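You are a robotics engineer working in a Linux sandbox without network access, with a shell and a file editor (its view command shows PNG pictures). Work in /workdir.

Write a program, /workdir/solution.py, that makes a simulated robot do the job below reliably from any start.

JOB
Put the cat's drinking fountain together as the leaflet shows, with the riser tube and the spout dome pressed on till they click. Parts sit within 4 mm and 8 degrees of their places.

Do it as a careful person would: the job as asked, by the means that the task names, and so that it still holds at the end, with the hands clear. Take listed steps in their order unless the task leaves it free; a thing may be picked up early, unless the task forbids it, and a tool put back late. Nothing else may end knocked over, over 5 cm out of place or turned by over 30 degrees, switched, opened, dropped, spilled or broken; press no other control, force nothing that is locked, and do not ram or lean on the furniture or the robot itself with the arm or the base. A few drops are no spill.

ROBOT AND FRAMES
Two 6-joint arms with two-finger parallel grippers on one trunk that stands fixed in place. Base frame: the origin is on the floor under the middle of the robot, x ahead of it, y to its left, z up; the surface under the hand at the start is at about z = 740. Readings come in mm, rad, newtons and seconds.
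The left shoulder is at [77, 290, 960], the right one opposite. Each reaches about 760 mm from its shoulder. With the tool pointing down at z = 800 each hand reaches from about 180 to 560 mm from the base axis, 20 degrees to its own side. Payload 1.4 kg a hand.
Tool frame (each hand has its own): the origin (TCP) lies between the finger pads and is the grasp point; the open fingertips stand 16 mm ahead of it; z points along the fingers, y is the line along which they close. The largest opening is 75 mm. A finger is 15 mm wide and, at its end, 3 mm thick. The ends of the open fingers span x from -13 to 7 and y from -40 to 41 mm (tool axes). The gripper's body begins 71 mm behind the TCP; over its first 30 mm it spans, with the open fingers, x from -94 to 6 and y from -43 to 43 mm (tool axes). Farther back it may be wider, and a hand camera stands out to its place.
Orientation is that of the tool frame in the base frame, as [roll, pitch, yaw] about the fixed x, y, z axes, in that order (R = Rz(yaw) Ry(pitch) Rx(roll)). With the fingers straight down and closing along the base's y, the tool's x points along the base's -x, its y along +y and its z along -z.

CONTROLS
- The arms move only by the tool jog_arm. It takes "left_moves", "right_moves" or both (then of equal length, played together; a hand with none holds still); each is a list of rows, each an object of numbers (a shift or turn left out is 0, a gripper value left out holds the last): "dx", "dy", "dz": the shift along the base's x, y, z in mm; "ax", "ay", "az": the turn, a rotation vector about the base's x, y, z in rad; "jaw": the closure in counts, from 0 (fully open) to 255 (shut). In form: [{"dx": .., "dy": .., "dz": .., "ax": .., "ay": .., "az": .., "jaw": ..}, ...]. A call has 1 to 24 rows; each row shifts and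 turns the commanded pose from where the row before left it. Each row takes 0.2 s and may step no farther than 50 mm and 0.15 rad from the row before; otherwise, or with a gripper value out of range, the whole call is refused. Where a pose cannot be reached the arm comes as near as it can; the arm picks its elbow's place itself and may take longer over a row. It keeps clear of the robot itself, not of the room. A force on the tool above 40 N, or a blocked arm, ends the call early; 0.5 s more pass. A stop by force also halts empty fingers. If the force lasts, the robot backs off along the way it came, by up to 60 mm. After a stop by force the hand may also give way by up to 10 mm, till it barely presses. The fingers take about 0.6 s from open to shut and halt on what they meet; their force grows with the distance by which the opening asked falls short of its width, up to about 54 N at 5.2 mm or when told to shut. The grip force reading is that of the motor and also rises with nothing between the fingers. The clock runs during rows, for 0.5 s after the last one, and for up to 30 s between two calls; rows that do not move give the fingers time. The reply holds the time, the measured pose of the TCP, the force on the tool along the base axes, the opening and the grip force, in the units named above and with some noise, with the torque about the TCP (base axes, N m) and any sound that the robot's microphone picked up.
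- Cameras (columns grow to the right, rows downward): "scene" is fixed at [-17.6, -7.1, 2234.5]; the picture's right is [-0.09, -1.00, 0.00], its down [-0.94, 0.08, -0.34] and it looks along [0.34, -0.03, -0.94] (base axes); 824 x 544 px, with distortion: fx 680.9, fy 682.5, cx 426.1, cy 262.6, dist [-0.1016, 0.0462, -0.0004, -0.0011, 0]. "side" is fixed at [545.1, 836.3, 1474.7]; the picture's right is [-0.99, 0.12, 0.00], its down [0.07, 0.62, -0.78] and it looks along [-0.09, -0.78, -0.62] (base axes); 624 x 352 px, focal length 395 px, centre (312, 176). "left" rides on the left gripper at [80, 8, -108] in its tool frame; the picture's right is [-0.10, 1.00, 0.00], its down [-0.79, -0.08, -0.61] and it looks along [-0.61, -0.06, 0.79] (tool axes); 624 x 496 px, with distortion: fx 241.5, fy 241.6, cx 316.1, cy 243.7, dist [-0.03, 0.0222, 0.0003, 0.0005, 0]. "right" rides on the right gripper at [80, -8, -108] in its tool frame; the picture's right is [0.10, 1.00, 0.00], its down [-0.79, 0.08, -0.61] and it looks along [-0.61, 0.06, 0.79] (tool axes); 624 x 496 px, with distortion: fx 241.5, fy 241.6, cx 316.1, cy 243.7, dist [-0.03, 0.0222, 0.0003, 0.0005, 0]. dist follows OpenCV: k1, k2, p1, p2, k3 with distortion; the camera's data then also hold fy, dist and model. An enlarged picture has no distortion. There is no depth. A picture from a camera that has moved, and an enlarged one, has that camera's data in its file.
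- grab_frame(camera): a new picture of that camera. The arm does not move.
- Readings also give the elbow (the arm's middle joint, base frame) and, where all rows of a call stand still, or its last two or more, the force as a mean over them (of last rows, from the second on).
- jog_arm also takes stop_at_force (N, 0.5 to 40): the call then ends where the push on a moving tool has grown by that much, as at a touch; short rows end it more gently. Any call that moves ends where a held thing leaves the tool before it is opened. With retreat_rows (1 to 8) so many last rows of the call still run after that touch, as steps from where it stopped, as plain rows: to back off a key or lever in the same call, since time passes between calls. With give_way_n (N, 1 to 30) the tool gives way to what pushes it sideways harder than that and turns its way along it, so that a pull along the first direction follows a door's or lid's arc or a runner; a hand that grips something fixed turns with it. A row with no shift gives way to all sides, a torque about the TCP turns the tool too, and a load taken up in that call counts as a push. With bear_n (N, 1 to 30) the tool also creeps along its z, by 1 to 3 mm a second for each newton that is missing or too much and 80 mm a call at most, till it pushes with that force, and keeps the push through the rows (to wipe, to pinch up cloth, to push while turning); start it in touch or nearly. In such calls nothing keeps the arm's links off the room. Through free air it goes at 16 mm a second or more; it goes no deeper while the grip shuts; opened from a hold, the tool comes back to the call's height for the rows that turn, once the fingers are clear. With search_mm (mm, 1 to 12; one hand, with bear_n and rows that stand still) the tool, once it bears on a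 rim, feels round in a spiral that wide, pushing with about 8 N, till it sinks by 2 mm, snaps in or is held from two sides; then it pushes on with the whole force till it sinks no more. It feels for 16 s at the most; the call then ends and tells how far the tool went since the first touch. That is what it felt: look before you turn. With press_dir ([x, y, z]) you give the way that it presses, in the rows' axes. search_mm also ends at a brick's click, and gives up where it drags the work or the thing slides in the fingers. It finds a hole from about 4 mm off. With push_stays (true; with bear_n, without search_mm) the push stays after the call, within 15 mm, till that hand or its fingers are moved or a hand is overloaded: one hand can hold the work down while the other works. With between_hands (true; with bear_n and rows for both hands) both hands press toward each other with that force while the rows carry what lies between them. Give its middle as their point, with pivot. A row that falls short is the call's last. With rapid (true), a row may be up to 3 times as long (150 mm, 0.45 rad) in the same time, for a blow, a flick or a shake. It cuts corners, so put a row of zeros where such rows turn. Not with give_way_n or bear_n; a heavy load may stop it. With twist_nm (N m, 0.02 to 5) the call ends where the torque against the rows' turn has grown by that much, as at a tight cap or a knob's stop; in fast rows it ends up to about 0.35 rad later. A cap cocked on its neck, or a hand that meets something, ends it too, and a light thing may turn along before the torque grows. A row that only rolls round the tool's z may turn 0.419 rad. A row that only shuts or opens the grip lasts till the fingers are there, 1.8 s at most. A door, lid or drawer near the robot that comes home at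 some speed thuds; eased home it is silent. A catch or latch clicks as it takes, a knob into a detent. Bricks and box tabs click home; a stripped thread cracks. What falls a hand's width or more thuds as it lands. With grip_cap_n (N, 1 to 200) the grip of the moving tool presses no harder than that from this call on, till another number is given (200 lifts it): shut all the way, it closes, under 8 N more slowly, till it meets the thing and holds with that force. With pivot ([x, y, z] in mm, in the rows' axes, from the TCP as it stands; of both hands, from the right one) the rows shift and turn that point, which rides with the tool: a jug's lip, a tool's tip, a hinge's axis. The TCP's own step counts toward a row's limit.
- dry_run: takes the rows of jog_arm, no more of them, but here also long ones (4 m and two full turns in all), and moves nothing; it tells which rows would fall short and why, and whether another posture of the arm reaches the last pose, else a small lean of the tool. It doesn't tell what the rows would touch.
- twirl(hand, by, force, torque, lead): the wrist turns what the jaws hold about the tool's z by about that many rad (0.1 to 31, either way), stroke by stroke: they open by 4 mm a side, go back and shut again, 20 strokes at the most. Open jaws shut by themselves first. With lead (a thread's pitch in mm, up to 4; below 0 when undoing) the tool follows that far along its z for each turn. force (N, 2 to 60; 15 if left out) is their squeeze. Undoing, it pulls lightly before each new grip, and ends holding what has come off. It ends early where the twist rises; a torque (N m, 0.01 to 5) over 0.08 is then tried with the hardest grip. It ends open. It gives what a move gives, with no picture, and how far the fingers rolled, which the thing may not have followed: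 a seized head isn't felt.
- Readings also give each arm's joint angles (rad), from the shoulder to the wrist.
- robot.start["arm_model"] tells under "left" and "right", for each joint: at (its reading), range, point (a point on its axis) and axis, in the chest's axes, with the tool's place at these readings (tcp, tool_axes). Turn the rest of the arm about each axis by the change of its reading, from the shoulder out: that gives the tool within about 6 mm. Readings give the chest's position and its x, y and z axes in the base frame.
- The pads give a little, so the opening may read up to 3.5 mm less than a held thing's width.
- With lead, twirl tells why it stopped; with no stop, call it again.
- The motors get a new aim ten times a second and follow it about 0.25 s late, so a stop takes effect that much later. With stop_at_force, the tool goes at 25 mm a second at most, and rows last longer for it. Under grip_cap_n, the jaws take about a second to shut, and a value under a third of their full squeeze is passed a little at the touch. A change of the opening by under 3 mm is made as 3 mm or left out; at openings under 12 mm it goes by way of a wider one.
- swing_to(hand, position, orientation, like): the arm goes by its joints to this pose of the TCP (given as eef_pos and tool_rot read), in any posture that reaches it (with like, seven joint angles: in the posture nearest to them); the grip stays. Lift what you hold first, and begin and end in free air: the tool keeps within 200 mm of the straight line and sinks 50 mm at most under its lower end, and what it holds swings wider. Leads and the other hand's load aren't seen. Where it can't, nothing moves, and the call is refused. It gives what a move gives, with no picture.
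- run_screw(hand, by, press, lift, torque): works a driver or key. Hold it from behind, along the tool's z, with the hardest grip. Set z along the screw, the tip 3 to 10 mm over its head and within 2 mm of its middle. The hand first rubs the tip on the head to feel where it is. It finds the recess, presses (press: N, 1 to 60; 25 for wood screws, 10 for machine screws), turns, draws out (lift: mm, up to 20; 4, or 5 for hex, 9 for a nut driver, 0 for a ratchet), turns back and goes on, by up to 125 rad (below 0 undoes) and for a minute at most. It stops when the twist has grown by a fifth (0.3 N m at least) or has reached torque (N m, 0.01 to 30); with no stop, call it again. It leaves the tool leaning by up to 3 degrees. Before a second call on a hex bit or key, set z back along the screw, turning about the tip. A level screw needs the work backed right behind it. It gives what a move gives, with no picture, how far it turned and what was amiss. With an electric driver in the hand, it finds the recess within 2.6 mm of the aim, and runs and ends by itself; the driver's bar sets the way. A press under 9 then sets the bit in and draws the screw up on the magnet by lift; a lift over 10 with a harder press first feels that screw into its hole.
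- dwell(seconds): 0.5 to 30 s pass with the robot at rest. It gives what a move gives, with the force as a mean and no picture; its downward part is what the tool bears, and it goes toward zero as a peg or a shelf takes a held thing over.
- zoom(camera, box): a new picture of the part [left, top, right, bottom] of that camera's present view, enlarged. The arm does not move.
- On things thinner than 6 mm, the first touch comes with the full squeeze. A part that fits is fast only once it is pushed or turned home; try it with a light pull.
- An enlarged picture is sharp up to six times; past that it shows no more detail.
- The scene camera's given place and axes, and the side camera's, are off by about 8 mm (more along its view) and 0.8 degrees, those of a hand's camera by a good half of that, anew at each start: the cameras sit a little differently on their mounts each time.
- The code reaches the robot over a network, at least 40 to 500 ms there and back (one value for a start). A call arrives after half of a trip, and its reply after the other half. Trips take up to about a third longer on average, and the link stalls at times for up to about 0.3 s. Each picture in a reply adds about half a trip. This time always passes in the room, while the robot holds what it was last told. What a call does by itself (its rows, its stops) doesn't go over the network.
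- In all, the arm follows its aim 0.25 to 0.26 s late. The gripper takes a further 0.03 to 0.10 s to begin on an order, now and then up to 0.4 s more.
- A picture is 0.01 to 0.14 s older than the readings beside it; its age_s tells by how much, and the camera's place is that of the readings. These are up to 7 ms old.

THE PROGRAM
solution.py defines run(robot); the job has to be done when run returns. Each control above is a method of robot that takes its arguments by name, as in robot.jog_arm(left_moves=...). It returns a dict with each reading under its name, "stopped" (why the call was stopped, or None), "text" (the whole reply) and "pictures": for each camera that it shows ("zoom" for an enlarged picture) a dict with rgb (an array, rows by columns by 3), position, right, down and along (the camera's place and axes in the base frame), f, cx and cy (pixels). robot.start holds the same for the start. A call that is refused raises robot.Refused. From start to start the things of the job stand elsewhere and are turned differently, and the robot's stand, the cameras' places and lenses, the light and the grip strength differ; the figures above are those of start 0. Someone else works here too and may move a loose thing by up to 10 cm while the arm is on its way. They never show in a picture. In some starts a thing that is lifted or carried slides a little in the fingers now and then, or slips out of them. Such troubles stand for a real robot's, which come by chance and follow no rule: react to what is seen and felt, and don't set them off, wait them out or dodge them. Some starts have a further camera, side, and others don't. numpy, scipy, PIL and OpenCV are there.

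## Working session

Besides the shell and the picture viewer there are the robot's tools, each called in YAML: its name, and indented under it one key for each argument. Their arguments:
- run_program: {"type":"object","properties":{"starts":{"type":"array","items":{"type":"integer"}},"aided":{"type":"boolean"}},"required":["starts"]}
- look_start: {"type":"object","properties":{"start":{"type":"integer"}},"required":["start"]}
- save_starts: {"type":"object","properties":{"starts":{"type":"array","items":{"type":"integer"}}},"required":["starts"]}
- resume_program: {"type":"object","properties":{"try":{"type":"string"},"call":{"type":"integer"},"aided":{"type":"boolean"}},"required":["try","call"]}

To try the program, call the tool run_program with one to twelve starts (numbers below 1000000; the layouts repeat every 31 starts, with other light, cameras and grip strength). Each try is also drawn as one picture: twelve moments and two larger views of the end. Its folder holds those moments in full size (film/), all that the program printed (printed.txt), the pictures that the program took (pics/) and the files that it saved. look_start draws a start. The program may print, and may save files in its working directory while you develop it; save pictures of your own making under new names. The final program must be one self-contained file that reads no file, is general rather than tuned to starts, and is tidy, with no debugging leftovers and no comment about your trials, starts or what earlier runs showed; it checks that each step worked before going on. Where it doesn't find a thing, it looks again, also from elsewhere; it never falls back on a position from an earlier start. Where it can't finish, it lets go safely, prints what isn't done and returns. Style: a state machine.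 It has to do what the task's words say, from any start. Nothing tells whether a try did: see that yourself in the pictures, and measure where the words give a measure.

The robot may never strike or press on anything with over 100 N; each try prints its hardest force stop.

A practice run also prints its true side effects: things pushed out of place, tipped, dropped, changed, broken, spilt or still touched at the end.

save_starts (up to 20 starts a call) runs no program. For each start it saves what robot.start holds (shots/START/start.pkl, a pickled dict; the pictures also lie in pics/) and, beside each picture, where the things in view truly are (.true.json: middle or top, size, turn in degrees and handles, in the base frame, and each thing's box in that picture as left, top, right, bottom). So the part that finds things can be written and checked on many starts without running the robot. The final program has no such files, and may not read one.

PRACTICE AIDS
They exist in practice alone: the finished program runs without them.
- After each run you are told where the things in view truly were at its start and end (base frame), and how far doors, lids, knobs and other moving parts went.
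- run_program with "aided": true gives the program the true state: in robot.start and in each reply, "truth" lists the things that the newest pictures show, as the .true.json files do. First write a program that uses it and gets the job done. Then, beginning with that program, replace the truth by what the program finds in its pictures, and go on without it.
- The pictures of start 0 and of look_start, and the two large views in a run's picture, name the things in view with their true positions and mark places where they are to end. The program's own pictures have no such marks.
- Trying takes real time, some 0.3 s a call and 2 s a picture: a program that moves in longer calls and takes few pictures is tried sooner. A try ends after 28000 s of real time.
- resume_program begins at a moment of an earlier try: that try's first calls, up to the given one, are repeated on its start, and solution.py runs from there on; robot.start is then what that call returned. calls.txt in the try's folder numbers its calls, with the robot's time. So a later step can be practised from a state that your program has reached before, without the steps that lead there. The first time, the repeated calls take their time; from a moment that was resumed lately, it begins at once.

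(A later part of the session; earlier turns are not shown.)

```bash
cd /workdir; cat dev/p6_world.py dev/p8_find.py
```

```text
# ---------------------------------------------------------------- what is known of the room

SIDES = ('left', 'right')
FRAMES = (*SIDES, 'left drift', 'right drift', 'left camera', 'right camera', 'scene camera', 'fingers', *SHAPES)
JOINT_OFFSET, JOINT_DRIFT = rad([1.5, 1, 1, 2, 2.2, 2.2]), 0.002
FIT_FLOOR = spread(0.12, 0.12)


def skew(v):
    return np.array([[0, -v[2], v[1]], [v[2], 0, -v[0]], [-v[1], v[0], 0]])


class World:
    """A Kalman filter over the joints' errors and all poses. A frame's pose is kept in its parent's
    axes: a loose part's in the room's (parent None), a held part's in the tool's, a fitted part's
    in the tank's."""

    def __init__(self, robot):
        self.robot = robot
        self.arms = {side: Arm(robot, side) for side in SIDES}
        self.slot = {name: slice(6 * k, 6 * k + 6) for k, name in enumerate(FRAMES)}
        self.cov = np.zeros((6 * len(FRAMES),) * 2)
        self.parent, self.local = dict.fromkeys(SIDES), {}
        self.shapes, self.table = dict(SHAPES), np.array([(350.0, -100), (350, 100), (500, 0)])
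        self.fitted = []  # the parts that are in their places
        self.last_seen = {}  # the poses of things that have gone missing
        self.refuted = collections.defaultdict(list)  # the places where a thing only seemed to be
        self.votes = {}  # for things whose turn is in doubt: what speaks for each further right angle
        self.failures = []  # (side, tool pose) where something went wrong
        for side, arm in self.arms.items():
            self.loosen(side, np.diag(JOINT_OFFSET ** 2))
            self.loosen(side + ' drift', np.eye(6) * JOINT_DRIFT ** 2)
            self.settle(side, arm.pose, spread(8, 8))
            self.put(side + ' camera', side, arm.mount, spread(4.5, 0.5))
        self.put('scene camera', None, camera_pose(robot.start['pictures']['scene']), spread(10, 0.8))

    def things(self):
        """The things whose places are known."""
        return [name for name in SHAPES if name in self.local and (self.parent[name] != 'tank' or 'tank' in self.local)]

    def contents(self, parent):
        return [name for name in SHAPES if name in self.local and self.parent[name] == parent]

    def pose(self, name):
        if name is None:
            return np.eye(4)
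        if name in self.arms:
            return self.arms[name].pose
        return self.pose(self.parent[name]) @ self.local[name]

    def put(self, name, parent, local, cov):
        self.parent[name], self.local[name] = parent, local
        self.votes.pop(name, None)
        self.cov[self.slot[name]] = self.cov[:, self.slot[name]] = 0
        self.loosen(name, cov)

    def hand_over(self, name, parent, cov):
        """Gives a thing another parent, where it is; it may move by cov as it changes over."""
        change = np.eye(len(self.cov))
        change[self.slot[name]] = np.kron(np.eye(2), self.pose(parent)[:3, :3].T) @ self.relative(name, parent)[0]
        self.cov = change @ self.cov @ change.T
        self.parent[name], self.local[name] = parent, inv(self.pose(parent)) @ self.pose(name)
        self.loosen(name, cov)

    def loosen(self, name, cov):
        self.cov[self.slot[name], self.slot[name]] += cov

    def forget(self, name):
        if name in self.things():
            self.last_seen[name] = self.pose(name)
        self.local.pop(name, None)

    def refute(self, name):
        self.refuted[name].append(self.local.pop(name)[:2, 3])

    def whole(self, name):
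        """A thing's shape with all that is in it."""
        shape = SHAPES[name]
        for part in self.contents(name):
            shape = shape.joined(SHAPES[part], self.local[part])
        return shape

    def mark_table(self):
        """Where things have stood, there is table."""
        for name in self.contents(None):
            footprint = apply(self.pose(name), underside(SHAPES[name].corners, 999))
            self.table = np.concatenate([self.table, footprint[:, :2]])

    def slopes(self, name, point):
        """How a frame moves at this point of the room with each number of the state."""
        slopes = np.zeros((6, len(self.cov)))
        while name not in (None, *SIDES):
            axes, lever = self.pose(self.parent[name])[:3, :3], point - self.pose(name)[:3, 3]
            slopes[:, self.slot[name]] = np.block([[axes, -skew(lever) @ axes], [0 * axes, axes]])
            name = self.parent[name]
        if name in SIDES:
            arm = self.arms[name]
            joints = arm.slopes(apply(inv(arm.pose), point), arm.q)
            slopes[:, self.slot[name]] = slopes[:, self.slot[name + ' drift']] = joints
        return slopes

    def relative(self, name, other):
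        """The slopes and the covariance of a frame's pose as seen from another."""
        point = self.pose(name)[:3, 3]
        slopes = self.slopes(name, point) - self.slopes(other, point)
        return slopes, slopes @ self.cov @ slopes.T + spread(0.02, 0.01)

    def learn(self, name, camera, fit):
        """Takes in a fit that was made with this filter's pose and covariance as its prior."""
        pull = (fit.info + np.linalg.inv(self.relative(name, camera)[1])) @ between(self.pose(name), fit.pose)
        damp = np.linalg.inv(np.eye(6) + fit.info @ FIT_FLOOR)
        self.update(name, camera, damp @ fit.info, damp @ pull)

    def settle(self, name, pose, cov):
        """Takes in that a thing rests at a pose, as its parent sees it, give or take cov."""
        info = np.linalg.inv(cov)
        self.update(name, self.parent[name], info, info @ between(self.pose(name), pose))

    def update(self, name, other, info, pull):
        slopes, cov = self.relative(name, other)
        gain = self.cov @ slopes.T @ np.linalg.inv(np.eye(6) + info @ cov)
        step = gain @ pull
        self.cov -= gain @ info @ slopes @ self.cov
        self.cov = (self.cov + self.cov.T) / 2
        for side, arm in self.arms.items():
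            arm.offset += step[self.slot[side]]
            arm.drift += step[self.slot[side + ' drift']]
        for frame in self.local:
            self.local[frame] = nudge(self.local[frame], step[self.slot[frame]])

    def age(self, side):
        """As an arm travels, the drift of its joints gives way to a new one."""
        arm, name = self.arms[side], side + ' drift'
        kept, arm.travel = np.exp(-arm.travel / 0.2), 0.0
        arm.drift *= kept
        self.cov[self.slot[name]] *= kept
        self.cov[:, self.slot[name]] *= kept
        self.loosen(name, np.eye(6) * (1 - kept ** 2) * JOINT_DRIFT ** 2)

    # ------------------------------------------------------------ pictures

    def pixels(self, source, points):
        """Where points of the room show in the plain picture of 'left', 'right' or 'scene'."""
        lens = self.robot.start['pictures'][source]
        seen = apply(inv(self.pose(source + ' camera')), points)
        rays = np.clip(seen[:, :2] / np.maximum(seen[:, 2:], 1), -1.5, 1.5)
        square = (rays ** 2).sum(1, keepdims=True)
        bend = lens.get('dist', (0, 0))
        return rays * (1 + bend[0] * square + bend[1] * square ** 2) * lens['f'] + (lens['cx'], lens['cy'])

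    def view(self, source, points, margin):
        """An enlarged picture of these points and margin mm around them."""
        lens = self.robot.start['pictures'][source]
        size = np.array(lens['rgb'].shape[1::-1])
        pixels = self.pixels(source, points)
        border = margin * lens['f'] / norm(points - self.pose(source + ' camera')[:3, 3]).min()
        low, high = np.clip(pixels.min(0) - border, 0, size), np.clip(pixels.max(0) + border, 0, size)
        half = size / 2 * max(((high - low) / size).max(), 1 / 6)
        middle = np.clip((low + high) / 2, half, size - half)
        box = np.r_[middle - half, middle + half].round().astype(int).tolist()
        picture = self.robot.zoom(camera=source, box=box)['pictures']['zoom']
        if source in self.arms:
            arm = self.arms[source]
            arm.set_reading(camera_pose(picture) @ inv(arm.mount))
            self.age(source)
        return View(picture, self.pose(source + ' camera'))

    def corners(self, names):
        return np.concatenate([apply(self.pose(name), SHAPES[name].corners) for name in names])

    def screen(self, name, points, view):
        """The triangles that may hide a thing that lies within these points."""
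        pixels = view.project(points)
        low, high = pixels.min(0) - 40, pixels.max(0) + 40
        faces = [TRUNK, *(arm.faces() for arm in self.arms.values())]
        for other in self.things():
            pixels = view.project(self.corners([other]))
            if other != name and (pixels.max(0) > low).all() and (pixels.min(0) < high).all():
                faces.append(apply(self.pose(other), self.shapes[other].faces))
        return np.concatenate(faces)

    def measure(self, name, source, view):
        """Fits a thing in a view, and learns from the fit if it is a good one. A poor fit is tried
        again as if the thing had been nudged."""
        camera = source + ' camera'
        view.pose = self.pose(camera)
        screen = self.screen(name, self.corners([name]), view)

        def attempt(spin=0.0):
            pose = self.pose(name) @ turn('z', spin)
            return locate(view, self.shapes[name], pose, self.relative(name, camera)[1], screen)

        fit = attempt()
        if name in self.votes and fit.share > 0.4:
            fit = self.vote(name, [fit] + [attempt(k * np.pi / 2) for k in range(1, len(self.votes[name]))])
        if fit.match < 0.58 and fit.share > (0.45 if self.parent[name] else 0.2) and name not in self.fitted:
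            before = self.cov.copy()
            self.loosen(name, spread(7, 7) if self.parent[name] else standing_doubt(name, self.pose(name), 10, 8))
            other = attempt()
            if other.match > max(fit.match + 0.1, 0.45):
                fit = other
            else:
                self.cov = before
        if fit.is_good:
            self.learn(name, camera, fit)
        return fit

    def vote(self, name, fits):
        """Turns a thing by as many right angles as its fits so far speak for, and gives that fit."""
        votes = self.votes[name] + fits[0].share * np.array([fit.match for fit in fits])
        best = votes.argmax()
        self.local[name] = self.local[name] @ turn('z', best * np.pi / 2)
        self.votes[name] = np.roll(votes, -best)
        if votes[best] - np.sort(votes)[-2] > 0.2:
            del self.votes[name]
        return fits[best]

    def look(self, source, names, framed, margin=5.0):
        """Takes a picture of the framed things, and fits the named ones. Gives the fits by name."""
        if source in self.arms:
            self.age(source)
        doubt = max(np.trace(self.relative(name, source + ' camera')[1][:3, :3]) for name in framed)
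        view = self.view(source, self.corners(framed), margin + 2 * np.sqrt(doubt))
        return {name: self.measure(name, source, view) for name in names
                if name in framed or view.contains(view.project(self.corners([name]))).any()}

    def calibrate(self, side):
        """Finds how the hand's camera sits, from where the fingers show. Gives the match."""
        arm, camera = self.arms[side], side + ' camera'
        shape = Shape(finger_solids(arm.opening), (), (-0.6, -0.3, -0.1), 2.0)
        shape.shade[:] = 0
        view = self.view(side, apply(arm.pose, shape.corners[shape.corners[:, 2] > -45]), 12)
        self.put('fingers', side, np.eye(4), spread(0.05, 0.05))
        fit = locate(view, shape, arm.pose, self.relative('fingers', camera)[1], apply(arm.pose, HAND_BODY))
        if fit.match > 0.35:
            self.learn('fingers', camera, fit)
        return fit.match



# ---------------------------------------------------------------- finding things

# Colours against the table's: log red / green, log blue / green, log brightness; then their spreads.
# Things are sought in this order.
COLOURS = {
    'cover': (-1.0, 0.33, 0.0, 0.3, 0.15, 0.7), 'foam': (-0.08, -0.65, 0.2, 0.12, 0.25, 0.7),
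    'dome': (-0.66, 0.68, -0.05, 0.2, 0.17, 0.7), 'riser': (-0.6, 0.65, -0.2, 0.2, 0.17, 0.7),
    'tank': (-0.23, 0.33, 0.35, 0.07, 0.11, 0.6), 'deck': (-0.31, 0.41, 0.33, 0.06, 0.09, 0.35),
    'plate': (-0.22, 0.31, 0.06, 0.06, 0.09, 0.3), 'filter': (-0.24, 0.37, 0.1, 0.09, 0.13, 0.9),
    'stand': (-0.26, 0.41, 0.14, 0.07, 0.1, 0.35), 'pump': (-0.23, 0.37, -0.7, 0.1, 0.14, 0.5),
}
COLOURFUL = ('cover', 'foam', 'dome', 'riser')
WOOD = (0, 0, 0, 0.12, 0.17, 0.8)
CELL = 4.0
AREA = np.stack(np.meshgrid(np.arange(160, 960, CELL), np.arange(-640, 720, CELL), indexing='ij'), -1)

Finding = collections.namedtuple('Finding', 'worth pose cov view')


def free_doubt(name, pose, mm, degrees):
    """A covariance of a thing's pose. A round thing's turn about its axis is nothing to learn."""
    cov = spread(mm, degrees)
    across = np.eye(3) - 0.999 * (name in ROUND_PARTS) * np.outer(pose[:3, 2], pose[:3, 2])
    cov[3:, 3:] = across @ cov[3:, 3:] @ across
    return cov


def standing_doubt(name, pose, mm, degrees):
    """The covariance of a thing that rests on the table."""
    if name in ROUND_PARTS and lean_of(pose) < 0.1:
        return free_doubt(name, pose, (mm, mm, 4), 0.5)
    tilt = 2 if name == 'dome' else 0.3
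    return free_doubt(name, pose, (mm, mm, 0.5), (tilt, tilt, degrees))


def colours_of(view):
    logs = np.log(view.level(0) + 4)
    return np.dstack([logs[..., 0] - logs[..., 1], logs[..., 2] - logs[..., 1], logs.mean(2)])


def silhouette(view, faces):
    """A mask of the pixels that these triangles cover."""
    mask = np.zeros(view.rgb.shape[:2], np.uint8)
    faces = faces[apply(inv(view.pose), faces)[..., 2].min(1) > 20]
    for corners in view.project(faces).round().astype(np.int32):
        cv2.fillConvexPoly(mask, corners, 1)
    return mask > 0


def grown(mask, pixels):
    return cv2.dilate(mask.astype(np.uint8), np.ones((2 * pixels + 1,) * 2)) > 0


def area_at(z):
    return np.dstack([AREA, np.full(AREA.shape[:2], z)])


def settled(view, shape, rest, pose, level):
    """The pose that looks like the given one and rests on that level."""
    middle = shape.corners.mean(0)
    standing = flat(0, 0, level, yaw_of(pose @ inv(rest))) @ rest
    there = view.on_level(view.project(apply(pose, middle)), apply(standing, middle)[2])
    return shift(*there - apply(standing, middle)) @ standing


def largest_first(names):
    return sorted(names, key=lambda name: -SHAPES[name].length.sum())


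class Search:
    """One picture of the table, in which things are sought by colour and then by outline."""

    def __init__(self, world, source):
        self.world, self.source, self.camera = world, source, source + ' camera'
        self.view = world.view(source, area_at(TABLE)[::20, ::20].reshape(-1, 3), 0)
        for name in largest_first(world.things()):
            if source in SIDES and name not in FIXTURES:
                world.measure(name, source, self.view)
        self.view.pose = world.pose(self.camera)
        pixels = self.view.project(area_at(TABLE)[25:115:2, 60:270:2]).reshape(-1, 2)
        columns, rows = pixels[self.view.contains(pixels)].astype(int).T
        colours = colours_of(self.view)
        colours = colours[rows, columns] if len(rows) > 200 else colours.reshape(-1, 3)
        warmth = colours[:, 0] - colours[:, 1]
        warm = np.percentile(warmth, 85)
        self.table = np.median(colours[warmth >= warm - 0.25 * abs(warm)], 0)

    def likeness(self, view, colour):
        mean, width = np.split(np.float32(colour), 2)
        return np.exp(-0.5 * (((colours_of(view) - self.table - mean) / width) ** 2).sum(2))

    def looks_like(self, view, name):
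        """How well each pixel's colour suits a thing, or one that is in it."""
        return np.max([self.likeness(view, COLOURS[member]) for member in (name, *self.world.contents(name))], 0)

    def covered(self, names, with_robot):
        """A mask of the pixels that these things take up."""
        faces = [apply(self.world.pose(name), SHAPES[name].faces) for name in names]
        faces += [TRUNK, *(arm.faces() for arm in self.world.arms.values())] * with_robot
        return grown(silhouette(self.view, np.concatenate([np.zeros((0, 3, 3)), *faces])), 3)

    def find_leaflet(self):
        """The leaflet is as pale as the wall: it is put where it covers most print and least else."""
        world, view = self.world, self.view
        is_open, is_wood = ~self.covered(world.things(), True), self.likeness(view, WOOD) > 0.5
        ink = cv2.morphologyEx(colours_of(view)[..., 2], cv2.MORPH_BLACKHAT, np.ones((5, 5))) > 0.07
        is_print = cv2.blur(np.float32(ink & is_open & ~grown(is_wood, 2)), (21, 21)) > 0.03
        evidence = np.float32(is_open * np.where(is_print & ~is_wood, 1, -1))
        across, up = np.meshgrid(np.linspace(-227, 227, 14), np.linspace(-17, 317, 11))
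        on_face = ((np.abs(across) < 210) & (np.abs(up - 150) < 150)).ravel()
        points = apply(LEAFLET_FACE, np.c_[across.ravel(), 0 * up.ravel(), up.ravel()])
        poses = np.array([flat(x, y, TABLE, rad(yaw)) for x in range(640, 960, 12) for y in range(-400, 500, 12)
                          for yaw in range(-110, -69, 5)])
        pixels = view.project(carried(poses, points)).astype(np.float32)
        seen = cv2.remap(evidence, pixels[..., 0], pixels[..., 1], cv2.INTER_LINEAR)
        face = seen[:, on_face].mean(1)
        best = (face - 0.7 * seen[:, ~on_face].mean(1)).argmax()
        if face[best] > 0.55:
            world.put('leaflet', None, poses[best], standing_doubt('leaflet', poses[best], 20, 6))
            world.measure('leaflet', self.source, view)
        return face[best] > 0.55

    def spots(self, name):
        """The points over the table where a patch of the thing's colour and size shows best."""
        world, view, size = self.world, self.view, np.ptp(SHAPES[name].corners, axis=0)
        is_plain, is_lost = name not in COLOURFUL, name in world.last_seen
        like, wood = self.looks_like(view, name), self.likeness(view, WOOD)
        alike = [other for other in world.things()
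                 if other in (*COLOURFUL, 'leaflet') or is_plain and not (is_lost and other == 'tank')]
        like[self.covered(alike, is_plain)] = 0
        points = area_at(TABLE + size[2] / 2)
        pixels = view.project(points).astype(np.float32)
        like, wood = (cv2.remap(image, pixels[..., 0], pixels[..., 1], cv2.INTER_LINEAR) for image in (like, wood))
        inner, outer = (int(side / CELL) | 1 for side in (0.8 * size[:2].min(), norm(size[:2]) + 0.7 * size[2] + 20))
        score = cv2.blur(like, (inner, inner)) - cv2.blur(like, (outer, outer))
        if is_lost:
            score *= 1 / (1 + (norm(AREA - world.last_seen[name][:2, 3]) / 200) ** 2)
        elif is_plain:
            score *= np.minimum(cv2.blur(wood, (outer, outer)) / 0.4, 1)
        crests = np.argwhere(score >= cv2.dilate(score, np.ones((inner + 4, inner + 4))))
        crests = crests[np.argsort(-score[tuple(crests.T)])[:4]]
        return [points[i, j] for i, j in crests if score[i, j] > max(0.3 * score.max(), 0.03)]

    def levels(self, name, spot):
        """The heights on which a thing may lie that shows at this spot: a lost one may be in the tank."""
        world, levels = self.world, [TABLE]
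        if name in world.last_seen and 'tank' in world.local:
            for height in (40, 80):
                there = self.view.on_level(self.view.project(spot), spot[2] + height)
                if np.abs(apply(inv(world.pose('tank')), there)[:2]).max() < 100:
                    levels.append(TABLE + height)
        return levels

    def trials(self, name, shape, view, spot, screen):
        """The (rest, level, pose) in which the thing's outline suits the view best near a spot."""
        found, reach = [], 14 + 0.14 * np.ptp(shape.corners, axis=0).max()
        rests = RESTS[name] + (FALLS[name] if name in self.world.last_seen else [])
        for rest, level in itertools.product(rests, self.levels(name, spot)):
            turns = 360 // symmetry(name, rest)
            there = view.on_level(view.project(spot), spot[2] + level - TABLE)
            for yaw in range(0, turns, 15 if turns < 20 else 9):
                found += [(score, rest, level, pose) for score, pose in
                          slide(view, shape, flat(*there[:2], level, rad(yaw)) @ rest, reach, screen)]
        return [item[1:] for item in sorted(found, key=lambda item: -item[0])[:6 + 2 * len(rests)]]

    def identify(self, name, view, spot):
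        """The best finding of a thing near a spot, of all the ways it may rest and be turned."""
        world, shape, last = self.world, self.world.whole(name), self.world.last_seen.get(name)
        screen = world.screen(name, spot + 1.6 * (shape.corners - shape.corners.mean(0)), view)
        like, wood = self.looks_like(view, name), self.likeness(view, WOOD)
        backdrop = wood if name not in COLOURFUL and len(self.levels(name, spot)) == 1 else 1 - like
        best = Finding(0.0, None, None, view)
        for rest, level, pose in self.trials(name, shape, view, spot, screen):
            play = free_doubt(name, pose, *((8, (2, 2, 6)) if last is None else (12, 9)))
            fit = refine(view, shape, settled(view, shape, rest, pose, level), play, screen)
            inside = silhouette(view, apply(fit.pose, shape.faces))
            round_it = grown(inside, 7) & ~grown(inside, 2)
            signs = [fit.share / 0.6, like[inside].sum() / (0.3 * inside.sum() + 1),
                     (wood[inside] < 0.5).sum() / (0.9 * inside.sum() + 1),
                     backdrop[round_it].sum() / (0.35 * round_it.sum() + 1)]
            worth = fit.match * np.minimum(signs, 1).prod()
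            if last is not None:
                worth *= 1 - 0.04 * norm(between(last, fit.pose)[3:])
            if worth > best.worth:
                pose = settled(view, shape, rest, fit.pose, TABLE)
                off = between(pose, fit.pose)
                if last is None or norm(off[:3]) < 15 and norm(off[3:]) < rad(7) and not self.is_raised(name, pose):
                    best = Finding(worth, pose, standing_doubt(name, pose, 30, 10), view)
                else:
                    best = Finding(worth, fit.pose, free_doubt(name, fit.pose, 25, 10), view)
        return best

    def is_raised(self, name, pose):
        """Whether a thing would lie on or in another one there."""
        others = [(SHAPES[other], self.world.pose(other)) for other in self.world.things()]
        return Relief(others).needed_lift(apply(pose, SHAPES[name].corners) * (1, 1, 0) + (0, 0, TABLE), 0) > 2

    def is_in_place(self, name):
        """Whether a lost tray has slid down the riser into its place, where it shows only faintly."""
        world = self.world
        if name not in world.last_seen or 'tank' not in world.local or list(PLACES)[len(world.fitted)] != name:
            return False
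        world.put(name, 'tank', PLACES[name], spread(0.6, 0.4))
        world.fitted.append(name)
        fit = world.look(self.source, ['tank', name], [name])[name]
        if fit.share < 0.3 or not fit.is_good:
            del world.local[world.fitted.pop()]
        return name in world.fitted

    def find(self, name):
        """Seeks a thing in enlarged pictures of the likeliest spots, and enters it if it is there."""
        world, best = self.world, Finding(0.45, None, None, None)
        self.view.pose = world.pose(self.camera)
        if name == 'leaflet':
            return self.find_leaflet()
        if name in RIMS and self.source in SIDES and self.is_in_place(name):
            return True
        for spot in self.spots(name):
            if self.source == 'scene' and any(norm(spot[:2] - place) < 45 for place in world.refuted[name]):
                continue
            view = world.view(self.source, spot[None], 0.55 * norm(np.ptp(SHAPES[name].corners, axis=0)) + 25)
            best = max(best, self.identify(name, view, spot), key=lambda finding: finding.worth)
            if best.worth > 0.66:
                break
        if best.pose is None:
            return False
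        world.put(name, None, best.pose, best.cov)
        if name not in (*ROUND_PARTS, 'stand') and not world.contents(name):
            world.votes[name] = 0.03 * np.eye(4 // SYMMETRY[name])[0]
        for member in (name, *world.contents(name)):
            world.measure(member, self.source, best.view)
        return True
```

```bash
cd /workdir; cat dev/p7_plan.py
```

```text
# ---------------------------------------------------------------- room for the hand

MARGINS = np.array([0, 1, 2, 3, 5, 8, 12, 20])


class Relief:
    """A height map of things (shape, pose) that stand on a floor, grown by several margins."""

    def __init__(self, members, floor=TABLE, low=(0, -800), size=(1100, 1600)):
        self.floor, self.low = floor, np.array(low)
        heights = np.zeros(size, np.uint8)
        faces = np.concatenate([np.zeros((0, 3, 3))] + [apply(pose, shape.faces) for shape, pose in members])
        faces = faces[np.cross(faces[:, 1] - faces[:, 0], faces[:, 2] - faces[:, 0])[:, 2] > 0.01]
        tops = np.clip(faces[..., 2].max(1) - floor, 0, 255).round()
        for k in np.argsort(tops):
            corners = ((faces[k, :, 1::-1] - self.low[::-1]) * 16).round().astype(np.int32)
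            cv2.fillConvexPoly(heights, corners, tops[k], shift=4)
        layers = [heights]
        for grow in np.diff(MARGINS):
            layers.append(cv2.dilate(layers[-1], cv2.getStructuringElement(cv2.MORPH_ELLIPSE, (2 * grow + 1,) * 2)))
        self.layers = np.stack(layers, -1)

    def cells(self, points):
        index = np.clip((points[..., :2] - self.low + 0.5).astype(int), 0, np.array(self.layers.shape[:2]) - 1)
        return self.layers[index[..., 0], index[..., 1]]

    def is_bare(self, points):
        """Whether nothing stands within the widest margin of sets of points (..., n, 3)."""
        return (self.cells(points)[..., -1] == 0).all(-1)

    def needed_lift(self, points, margin):
        """How far sets of points (..., n, 3) must rise to be clear by that margin."""
        heights = self.cells(points)[..., np.searchsorted(MARGINS, margin)]
        return (heights + self.floor + margin - points[..., 2]).max(-1)

    def clearance(self, points):
        """The widest of the margins that sets of points (..., n, 3) keep; -1 if they touch."""
        room = points[..., 2:] - self.floor
        clear = (self.cells(points) + MARGINS * 0.7 <= room).all(-2)
        return np.r_[-1, MARGINS][clear.sum(-1)]


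def hand_points(opening, shut=None):
    """Points on those sides of the hand that may meet something, in the tool's frame, with the
    fingertips' way as they close to shut."""
    gaps = np.linspace(opening if shut is None else shut, opening, 3, endpoint=False)
    points = [(x, side * (gap / 2 + 1.5), TIP) for x in (-5.6, 5) for side in (1, -1) for gap in gaps]
    for z in (16, 12, 8, 3, -2, -8, -14, -20, -27, -34, -41, -48, -55, -62):
        x0, x1, y0, y1 = (np.interp(z, FINGER[:, 0], FINGER[:, k]) for k in range(1, 5))
        for x in np.linspace(min(x0, np.interp(z, (-46, -8, 16), (-96, -28, 0))), x1, 4 if z > -10 else 7):
            points += [(x, side * (opening / 2 + y), z) for side in (1, -1) for y in (y0, y1)]
    points += [(x, y, -60) for x in np.linspace(-98, 8, 12) for y in np.linspace(-46, 46, 9)]
    points += [(x, y, z) for x in (-98, 8) for y in (-46, 0, 46) for z in (-80, -100)]
    points += [(x, y, -114) for x in range(0, 80, 10) for y in (-12, 12)]
    for middle, radius in (((89, 0, -120), 22), ((-44, 0, -166), 50), ((-44, 0, -215), 45)):
        points += list(middle + radius * np.vstack([np.eye(3), -np.eye(3)]))
    return np.array(points, float)


def carried(poses, points):
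    """Sets of points (..., n, 3) put into the room by poses (..., 4, 4)."""
    return points @ np.swapaxes(poses[..., :3, :3], -1, -2) + poses[..., None, :3, 3]


def underside(corners, step=9.0):
    """Points that cover the footprint of a body with these corners, at height 0."""
    low, high = corners.min(0), corners.max(0)
    x, y = (np.linspace(low[k], high[k], int((high[k] - low[k]) / step) + 2) for k in range(2))
    return np.array([(a, b, 0.0) for a in x for b in y])


def bulk(shape):
    """Points that cover a shape, whichever way up it is."""
    return np.concatenate([underside(shape.corners), shape.points[::len(shape.points) // 120 + 1]])


# ---------------------------------------------------------------- grips

TILTS = (-15, 0, 12, 24, 36, 48)


def grip_pose(middle, yaw, offset, tilt):
    """The tool's pose with its pads at middle; a tilted finger reaches no deeper than an upright one."""
    deeper = 8 * np.cos(tilt) + max(7 * np.sin(tilt), -3.6 * np.sin(tilt)) - 8
    return flat(*middle, yaw) @ shift(offset, 0, deeper) @ pointing(0, tilt) @ shift(2, 0, -8)


def grips(*holds):
    """Ways to hold a part: the tool's pose in the part's frame, the width held, and a cost."""
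    return [(grip_pose(middle, rad(yaw), offset, rad(tilt)), width, abs(offset) / 25 + ((tilt - 8) / 30) ** 2)
            for middle, yaws, width, offsets in holds for yaw in yaws for offset in offsets for tilt in TILTS]


def all_round(middle, yaws, width, depth=5.0, tilts=range(-180, 180, 5)):
    """Grips from all sides of one closing line, with the fingertips depth past it."""
    return [(flat(*middle, rad(yaw)) @ pointing(0, rad(tilt)) @ shift(0.5, 0, depth - TIP), width, 1.0)
            for yaw in yaws for tilt in tilts]


def by_rim(half_x, half_y, z):
    """Grips on a tray's thin wall."""
    return grips(*[((0, y, z), (0, 180), 3, (-55, 0)) for y in (-half_y, half_y)],
                 *[((x, 0, z), (90, 270), 3, (-45, 0)) for x in (-half_x, half_x)])


ROUND = range(0, 360, 15)
GRIPS = {
    'tank': grips(*[((0, y, 72), (0, 180), 3, (0,)) for y in (-73.5, 73.5)],
                  *[((x, 0, 72), (90, 270), 3, (0,)) for x in (-83.5, 83.5)]),
    'pump': grips(((0, 0, 22), (90, 270), 44, (0, -6)), ((0, 0, 22), (0, 180), 36, (0, -10))),
    'foam': grips(((0, 0, 23), (90,), 44, (0,)), ((0, 0, 20), (0,), 22, (0,))),
    'cover': grips(((0, 0, 27), (90, 270), 58, (0, -12, -24))),
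    'riser': grips(((0, 0, 68), (0,), 16, (0,))),
    'deck': grips(((0, AXIS_Y, 14.5), ROUND, 28, (0,))),
    'filter': grips(((0, 0, 16), (0,), 46, (0, -12, -28))),
    'plate': grips(((0, AXIS_Y, 20), ROUND, 32, (0,))),
    'dome': grips(((0, 0, 20.5), (0,), 50, (0,))),
}
# Grips that serve only to bring a part nearer, or to set it upright after a fall.
SPARE_GRIPS = {
    'deck': by_rim(79, 69, 12), 'plate': by_rim(83.5, 73.5, 18),
    'pump': all_round((0, 0, 19), (90, 270), 44) + all_round((0, 0, 19), (0, 180), 36),
    'foam': all_round((0, 5, 21), (90, 270), 44) + all_round((0, 0, 21), (0,), 22),
    'cover': all_round((0, 0, 22), (90, 270), 58),
    'riser': all_round((0, 0, 55), (0,), 16, 4.0, range(-125, 130, 5)),
    'dome': all_round((0, 0, 20.5), (0,), 50, 7.0),
}
# The share of its width that a soft part keeps in the grip.
SQUASH = {'foam': 0.55}
# A block may be taken askew by these angles: the closing fingers square it.
TWISTS = dict.fromkeys(('pump', 'foam', 'filter'), rad([0, -9, 9, -18, 18])) | {'cover': rad([0, -7, 7])}

# ---------------------------------------------------------------- entries

# A part enters its opening on a slant: one corner dips in first, set aside to where it is free, and
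# is then drawn against the opening's side while the part is levelled. An entry gives the opening's
# height over the part's place and its half size, the mm aside, the slant's degrees and the corners.
Entry = collections.namedtuple('Entry', 'height half aside slant corners')
BOX = np.array([(1, -1), (-1, -1), (1, 1), (-1, 1)])
RING = np.array([(np.cos(a), np.sin(a)) for a in rad([270, 90, 0, 180, 45, 225, 135, 315])])
ENTRIES = {'pump': Entry(8.2, (22, 18), -4, 8, BOX), 'foam': Entry(8.2, (11, 11), -3.3, 14, RING[:1]),
           'cover': Entry(8.2, (26.5, 35.5), 3.3, 5, BOX[:2]), 'riser': Entry(12, (5, 5), 2.5, 12, RING),
           'deck': Entry(69, (8.5, 8.5), 3.5, 12, RING), 'filter': Entry(5.3, (45, 23), -4, 5, BOX),
           'plate': Entry(38, (8.5, 8.5), 3.5, 12, RING), 'dome': Entry(15, (8.5, 8.5), 3.5, 12, RING)}
# Before their entries foam and cover pass the pump's top, level and shifted along y by so many mm.
PUMP_TOP, PAST_PUMP = 34, {'foam': -3, 'cover': 0}
# A tray that is threaded on the riser meets the tank's rim at this height over its place.
RIMS = {'deck': 31, 'plate': 6}


def enclosed(name):
    """A part and what it shields from the hand as it goes in."""
    return [name, 'pump', 'foam'] if name == 'cover' else [name]


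def hover(name):
    """How high over its place a part is brought before it is lowered."""
    return max(ENTRIES[name].height + 25, 100 - PLACES[name][2, 3])


def guide(name):
    """The point of a part that has to be right at its opening."""
    return {'deck': (0, AXIS_Y, 0), 'plate': (0, AXIS_Y, 6)}.get(name, (0, 0, 0))


def slanted(name, corner, share, aside, above):
    """A part's pose, seen from its place, on a share of its slant: that corner is lowest, so far
    above the opening, and set aside by so many times the entry's measure."""
    entry = ENTRIES[name]
    down = corner / entry.half / norm(corner / entry.half)
    pivot = shift(*corner * entry.half) @ shift(*guide(name))
    step = np.r_[corner * entry.aside * aside, entry.height + above,
                 np.cross((0, 0, 1), (*down, 0)) * rad(entry.slant) * share]
    return nudge(pivot, step) @ inv(pivot)


# ---------------------------------------------------------------- planning

LEG_COST = 4.0
OPEN_TO_TAKE, OPEN_TO_LEAVE = 20.0, 9.0


def reach_cost(arm, tools, lift=60):
    """What it costs an arm to work at tool poses and up to lift above them; infinite where it can't."""
    room = np.min([joint_room(arm.joints(shift(0, 0, up) @ tools)) for up in {0, lift}], 0)
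    return np.where(room > 0.07, 2.5 * np.maximum(1 - room / 0.3, 0) ** 2, np.inf)


def crowding(clearance):
    return np.where(clearance >= 2, np.maximum(3 / np.maximum(clearance, 1) - 0.3, 0), np.inf)


def tank_relief(names):
    """The tank with these parts in their places, in its own frame."""
    members = [(SHAPES['tank'], np.eye(4))] + [(SHAPES[name], PLACES[name]) for name in names]
    return Relief(members, 0, (-250, -250), (500, 500))


class Room:
    """The free space as it is known, without some things and what is in them."""

    def __init__(self, world, without=()):
        self.world = world
        names = [name for name in world.things() if name not in without and world.parent[name] not in without]
        self.relief = Relief([(SHAPES[name], world.pose(name)) for name in names])
        self.left, self.right = max(world.table[:, 1].max(), 420) + 30, min(world.table[:, 1].min(), -420) - 30

    def clearance(self, points):
        x, y, z = np.moveaxis(points, -1, 0)
        trunk = ((x < 178) & (z < 880)) | ((x < 140) & (z < 960))
        shoulders = (np.hypot(x - 77, np.abs(y) - 290) < 85) & (z < 1015)
        return np.where((trunk | shoulders).any(-1), -1, self.relief.clearance(points))

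    def astray(self, points):
        """A cost for going sideways past all known things, where a wall may stand."""
        beyond = np.maximum(points[..., 1].max(-1) - self.left, self.right - points[..., 1].min(-1))
        return (np.maximum(beyond, 0) / 25) ** 2

    def cost(self, points):
        return crowding(self.clearance(points)) + self.astray(points)

    def spots(self, name, rest=np.eye(4)):
        """Poses at which a part would rest free on the table."""
        yaws = np.arange(0, 2 * np.pi / symmetry(name, rest) - 0.01, rad(15))
        poses = np.array([flat(x, y, TABLE, yaw) for x in range(250, 640, 25) for y in range(-400, 401, 25)
                          for yaw in yaws])
        planes, corners = ConvexHull(self.world.table).equations, apply(rest, SHAPES[name].corners)
        outline = carried(poses, underside(corners, 999))
        poses = poses[(outline[..., :2] @ planes[:, :2].T + planes[:, 2] < 0).all((1, 2))]
        return poses[self.relief.is_bare(carried(poses, underside(corners, 15)))] @ rest

    def way(self, arm, target, points):
        """Joint readings, a row each, of a clear way to a pose; None if there is none."""
        best, goal = (np.inf, None), arm.joints(target)
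        if joint_room(goal) < -0.02:
            return None
        low = min(arm.pose[2, 3], target[2, 3])
        for pull, rise in itertools.product((0, 60, 140), (0, 40, 80, 120, 170, 230)):
            stops = [arm.q, raised(arm, arm.pose, low + rise, pull), raised(arm, target, low + rise, pull), goal]
            if any(q is None for q in stops):
                continue
            path = np.concatenate([a + np.outer(eased(int(np.abs((b - a) / JOINT_PACE).max()) + 2), b - a)
                                   for a, b in zip(stops, stops[1:]) if np.abs(b - a).max() > 1e-3] or [[goal]])
            swept = carried(np.array([arm.true_pose(q) for q in path]), points)
            clear = self.clearance(swept)
            ends = np.minimum(norm(swept - swept[0]).max(-1), norm(swept - swept[-1]).max(-1))
            wanted = np.minimum(20, min(clear[0], clear[-1]) + ends / 4)
            cost = 0.02 * len(path) + np.maximum(wanted - clear, 0).max() + self.astray(swept).max()
            if cost < best[0] and not ((clear < 0) & (ends > 30)).any():
                best = cost, path
        return best[1]


def raised(arm, pose, level, pull):
    """The joints for a pose lifted to a level and drawn toward the shoulder by pull, or as needed."""
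    inward = arm.root[:2] - pose[:2, 3]
    poses = [shift(*inward / norm(inward) * way, max(level - pose[2, 3], 0)) @ pose
             for way in range(pull, pull + 150, 10) if way == 0 or norm(inward) - way > 220]
    return next((q for q in map(arm.joints, poses) if joint_room(q) > 0.0), None)


Leg = collections.namedtuple('Leg', 'side take grip width target final')


class Planner:
    """Finds how to bring a part to a goal: at once, or with stops on the table to change the grip
    or the hand. Costs are kept by pose, arm, turn of the part's symmetry and grip. A thorough
    planner also uses the spare grips, and lays the part down in any way."""

    def __init__(self, world, name, without=(), thorough=False):
        self.world, self.name, self.room = world, name, Room(world, (name, *without))
        self.holder = world.parent[name] if world.parent[name] in SIDES else None
        spare = SPARE_GRIPS.get(name, []) * thorough
        own = [(inv(world.local[name]), world.arms[self.holder].width, 0)] if self.holder else []
        self.grips, self.widths, self.costs = (np.array(column) for column in zip(*spare, *GRIPS[name], *own))
        self.is_spare = np.arange(len(self.grips)) < len(spare)
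        count = SYMMETRY[name]
        self.turns = np.array([turn('z', 2 * np.pi * k / count) for k in range(count)])
        self.tools = self.turns[:, None] @ self.grips
        self.rests = [np.eye(4)] + (RESTS[name][1:] + FALLS[name]) * thorough
        if lean_of(world.pose(name)) < rad(20):
            self.guises = [(turn('z', twist), 15 * twist ** 2) for twist in TWISTS.get(name, [0])]
        else:
            self.guises = [(np.eye(4), 0)] + ([(FLIPS[name], 0)] if name in FLIPS else [])

    def hands(self, spare):
        """The hand's points for each grip: open by spare, or with none shut on the part."""
        squash = SQUASH.get(self.name, 1)
        points = {width: hand_points(min(width + spare, WIDEST) if spare else width * squash, width * squash)
                  for width in set(self.widths)}
        return np.array([points[width] for width in self.widths])

    def rough(self, poses, wanted=True, lift=60):
        """Costs of reach alone."""
        wanted = np.broadcast_to(wanted, self.tools.shape[:2])
        costs = np.full((len(poses), 2, *wanted.shape), np.inf)
        for k, arm in enumerate(self.world.arms.values()):
            costs[:, k, wanted] = reach_cost(arm, poses[:, None] @ self.tools[wanted], lift)
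        return costs

    def exact(self, pose, spare=OPEN_TO_TAKE, room=None):
        """Costs of the grip, of reach, of crowding and of what has gone wrong there before."""
        tools = pose @ self.tools
        costs = self.costs / 2 + self.rough(pose[None])[0] + (room or self.room).cost(carried(tools, self.hands(spare)))
        for side, failed in self.world.failures:
            off = inv(failed) @ tools
            alike = (norm(off[..., :3, 3]) < 30) & (np.trace(off[..., :3, :3], 0, -2, -1) > 1 + 2 * np.cos(rad(22)))
            costs[SIDES.index(side)] += 3 * alike
        return costs

    def taking(self):
        """The poses as which the part may be taken, askew or turned over, and their costs."""
        poses = np.array([self.world.pose(self.name) @ guise for guise, _ in self.guises])
        return poses, np.array([self.exact(pose) + cost for pose, (_, cost) in zip(poses, self.guises)])

    def stops(self, most, wanted=True):
        """Some free poses on the table, and their costs as far as the reach and the table tell."""
        poses, costs, bare = [], [], Relief([], 0, size=(1, 1))
        for rest in self.rests:
            lying = self.costs / 2 + crowding(bare.clearance(carried(rest @ self.tools, self.hands(OPEN_TO_TAKE))))
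            poses.append(thinned(self.room.spots(self.name, rest), most))
            costs.append(self.rough(poses[-1], wanted & np.isfinite(lying)) + lying)
        return np.concatenate(poses), np.concatenate(costs)

    def view_cost(self):
        """A cost for a poor view of the part as it goes in. The tank's wall may hide the part, and a
        tray hides the tank unless the camera is on the collar's side."""
        if self.name in ('deck', 'plate'):
            aside = np.abs(np.arctan2(self.tools[..., 1, 1], self.tools[..., 0, 1]))
            return np.where(aside < rad(62), 2.0 * aside ** 2, np.inf)
        points, shares = apply(PLACES[self.name], SHAPES[self.name].points[::5]), np.ones(self.tools.shape[:2])
        for spin, grip in itertools.product(range(len(self.turns)), np.flatnonzero(~self.is_spare)):
            eye = (PLACES[self.name] @ self.tools[spin, grip] @ self.world.local['left camera'])[:3, 3]
            shares[spin, grip] = hidden(SHAPES['tank'].faces, eye, points, 8).mean()
        return 5.0 * shares ** 2

    def fitting(self, tanks):
        """Costs of putting the part into tanks at these poses: in its place, where it may sit a little
        tipped in the fingers, and on its best slant."""
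        name, order = self.name, list(PLACES)
        relief = tank_relief([other for other in order[:order.index(name)] if other not in enclosed(name)])
        seated = crowding(np.min([relief.clearance(carried(PLACES[name] @ self.tools @ turn('y', tip), hands))
                                  for hands in map(self.hands, (0, OPEN_TO_LEAVE)) for tip in rad([-3, 3])], 0))
        seated += self.view_cost() + np.where(self.is_spare, np.inf, 0)
        wanted, entering = np.isfinite(seated), []
        for corner in ENTRIES[name].corners[:4]:
            slant = PLACES[name] @ slanted(name, corner, 1, 1, -4)
            entering.append(crowding(relief.clearance(carried(slant @ self.tools, self.hands(0))))
                            + self.rough(tanks @ slant, wanted, 0))
        return seated + self.rough(tanks @ PLACES[name], wanted, hover(name)) + np.min(entering, 0)

    def goal_costs(self, goal):
        if self.name == 'tank':
            return self.exact(goal, OPEN_TO_LEAVE)
        outside = self.exact(goal, OPEN_TO_LEAVE, Room(self.world, (self.name, 'tank')))
        return outside + self.fitting(self.world.pose('tank')[None])[0]

    def nearest_spot(self):
        """The free pose on the table at which the held part can be set down soonest; None if none."""
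        spots, costs = self.stops(1500, np.arange(len(self.grips)) == len(self.grips) - 1)
        costs = costs[:, SIDES.index(self.holder), :, -1] + 3 * (1 - spots[:, 2, 2:3])
        costs += norm(spots[:, :2, 3] - self.world.pose(self.name)[:2, 3])[:, None] / 100
        for k, spin in zip(*np.unravel_index(np.argsort(costs, None)[:200], costs.shape)):
            if np.isfinite(costs[k, spin] + self.exact(spots[k])[SIDES.index(self.holder), spin, -1]):
                return spots[k] @ self.turns[spin]
        return None

    def route(self, goal):
        """The first leg of the best route; None if there is no route."""
        takes = self.taking()[1]
        if self.holder:
            takes[:] = np.inf
            takes[0, SIDES.index(self.holder), 0, -1] = 0
        poses = np.array([self.world.pose(self.name), goal])
        costs = np.array([takes.min(0), self.goal_costs(goal)])
        if costs.min(2).sum(0).min() > LEG_COST + 1:
            poses, costs = (np.concatenate(pair) for pair in zip((poses, costs), self.stops(700)))
        checked, least = {0, 1}, costs.min(2)
        while True:
            legs = cheapest(least)
            unchecked = {node for node, _, _ in legs} - checked
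            if not unchecked:
                break
            for node in unchecked:
                costs[node] = self.exact(poses[node])
                least[node] = costs[node].min(1)
            checked |= unchecked
        if not legs:
            return None
        node, arm, grip = legs[0]
        first, last = (costs[k, arm, :, grip].argmin() for k in (0, node))
        (guise, _), held = self.guises[takes[:, arm, first, grip].argmin()], self.tools[first, grip]
        target = poses[node] @ self.turns[last] @ inv(self.turns[first])
        return Leg(SIDES[arm], guise @ held, held, self.widths[grip], target, node == 1)


def lookout(world, point, distance):
    """An arm and a pose, above all parts, from which its camera sees a point past the fingers."""
    best, room, hand = (np.inf, None, None), Room(world), hand_points(WIDEST)
    for arm in world.arms.values():
        sight = arm.mount[:3, 3] + distance * np.array([-np.sin(rad(16)), 0, np.cos(rad(16))])
        toward = np.arctan2(point[1] - arm.root[1], point[0] - arm.root[0])
        for swing, tilt in itertools.product(rad(range(-60, 61, 20)), rad(range(-12, 61, 12))):
            pose = shift(*point) @ pointing(toward + swing, tilt) @ shift(*-sight)
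            pose[2, 3] = max(pose[2, 3], TABLE + 165)
            cost = reach_cost(arm, pose) + room.cost(apply(pose, hand)) + swing ** 2 + 3 * tilt ** 2
            cost += norm(pose[:3, 3] - arm.pose[:3, 3]) / 400
            if cost < best[0] and (pose[0, 3] < 500 or 'leaflet' in world.local):
                best = cost, arm, pose
    return best[1:]


def thinned(poses, most):
    return poses[np.random.default_rng(0).permutation(len(poses))[:most]]


def cheapest(costs):
    """Legs (pose, arm, grip) from pose 0 to pose 1, given each pose's cost with each arm and grip."""
    to_go = np.full(len(costs), np.inf)
    to_go[1] = 0
    stages = [to_go]
    for _ in range(2):
        held = (costs + to_go[:, None, None]).min(0)
        to_go = np.minimum(to_go, (costs + held).min((1, 2)) + LEG_COST)
        to_go[0] = np.inf
        stages.append(to_go)
    legs, node = [], 0
    for to_go in stages[::-1]:
        total = costs[node] + costs + to_go[:, None, None]
        if node != 1 and np.isfinite(total.min()):
            legs.append(np.unravel_index(total.argmin(), total.shape))
            node = legs[-1][0]
    return legs


def trip_cost(take, fit):
    """The likely cost of bringing a part in, from the costs (..., arm, grip) at its two ends."""
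    same_hand = (take.min(-1) + fit.min(-1)).min(-1) + LEG_COST + 1
    other_hand = np.minimum(take.min((-2, -1)), 40) + np.minimum(fit.min((-2, -1)), 40) + 2.5 * LEG_COST
    return np.minimum(np.minimum((take + fit).min((-2, -1)), same_hand), other_hand)


def best_tank_pose(world, names):
    """Where the tank should stand so that these parts go in most easily; None if it does already."""
    mover, tank = Planner(world, 'tank'), tank_relief(['riser'])
    poses = np.concatenate([[world.pose('tank')], thinned(mover.room.spots('tank'), 1200)])
    take = mover.exact(poses[0])
    moving = np.minimum((take + mover.rough(poses)).min((1, 2, 3)), take.min() + LEG_COST + 2) + LEG_COST
    moving[0] = 0
    parts, bound = [], moving.copy()
    for k, name in enumerate(names):
        planner = Planner(world, name, ('tank', *names[:k]))
        (starts, take), fit = planner.taking(), planner.fitting(poses).min(2) + planner.costs / 2
        usable = np.isfinite(take).any(1)
        hands = carried(starts[:, None, None] @ planner.tools, planner.hands(OPEN_TO_TAKE))[usable]
        parts.append((take, usable, hands, fit))
        bound += trip_cost(take.min((0, 2)), fit)
    best = (np.inf, 0)
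    for k in [0, *np.argsort(bound)[:150]]:
        if bound[k] < best[0]:
            total = moving[k]
            for take, usable, hands, fit in parts:
                hindrance = np.zeros(usable.shape)
                hindrance[usable] = crowding(tank.clearance(apply(inv(poses[k]), hands)))
                total += trip_cost((take + hindrance[:, None]).min((0, 2)), fit[k])
            best = min(best, (total, k))
    return poses[best[1]] if best[1] else None
```

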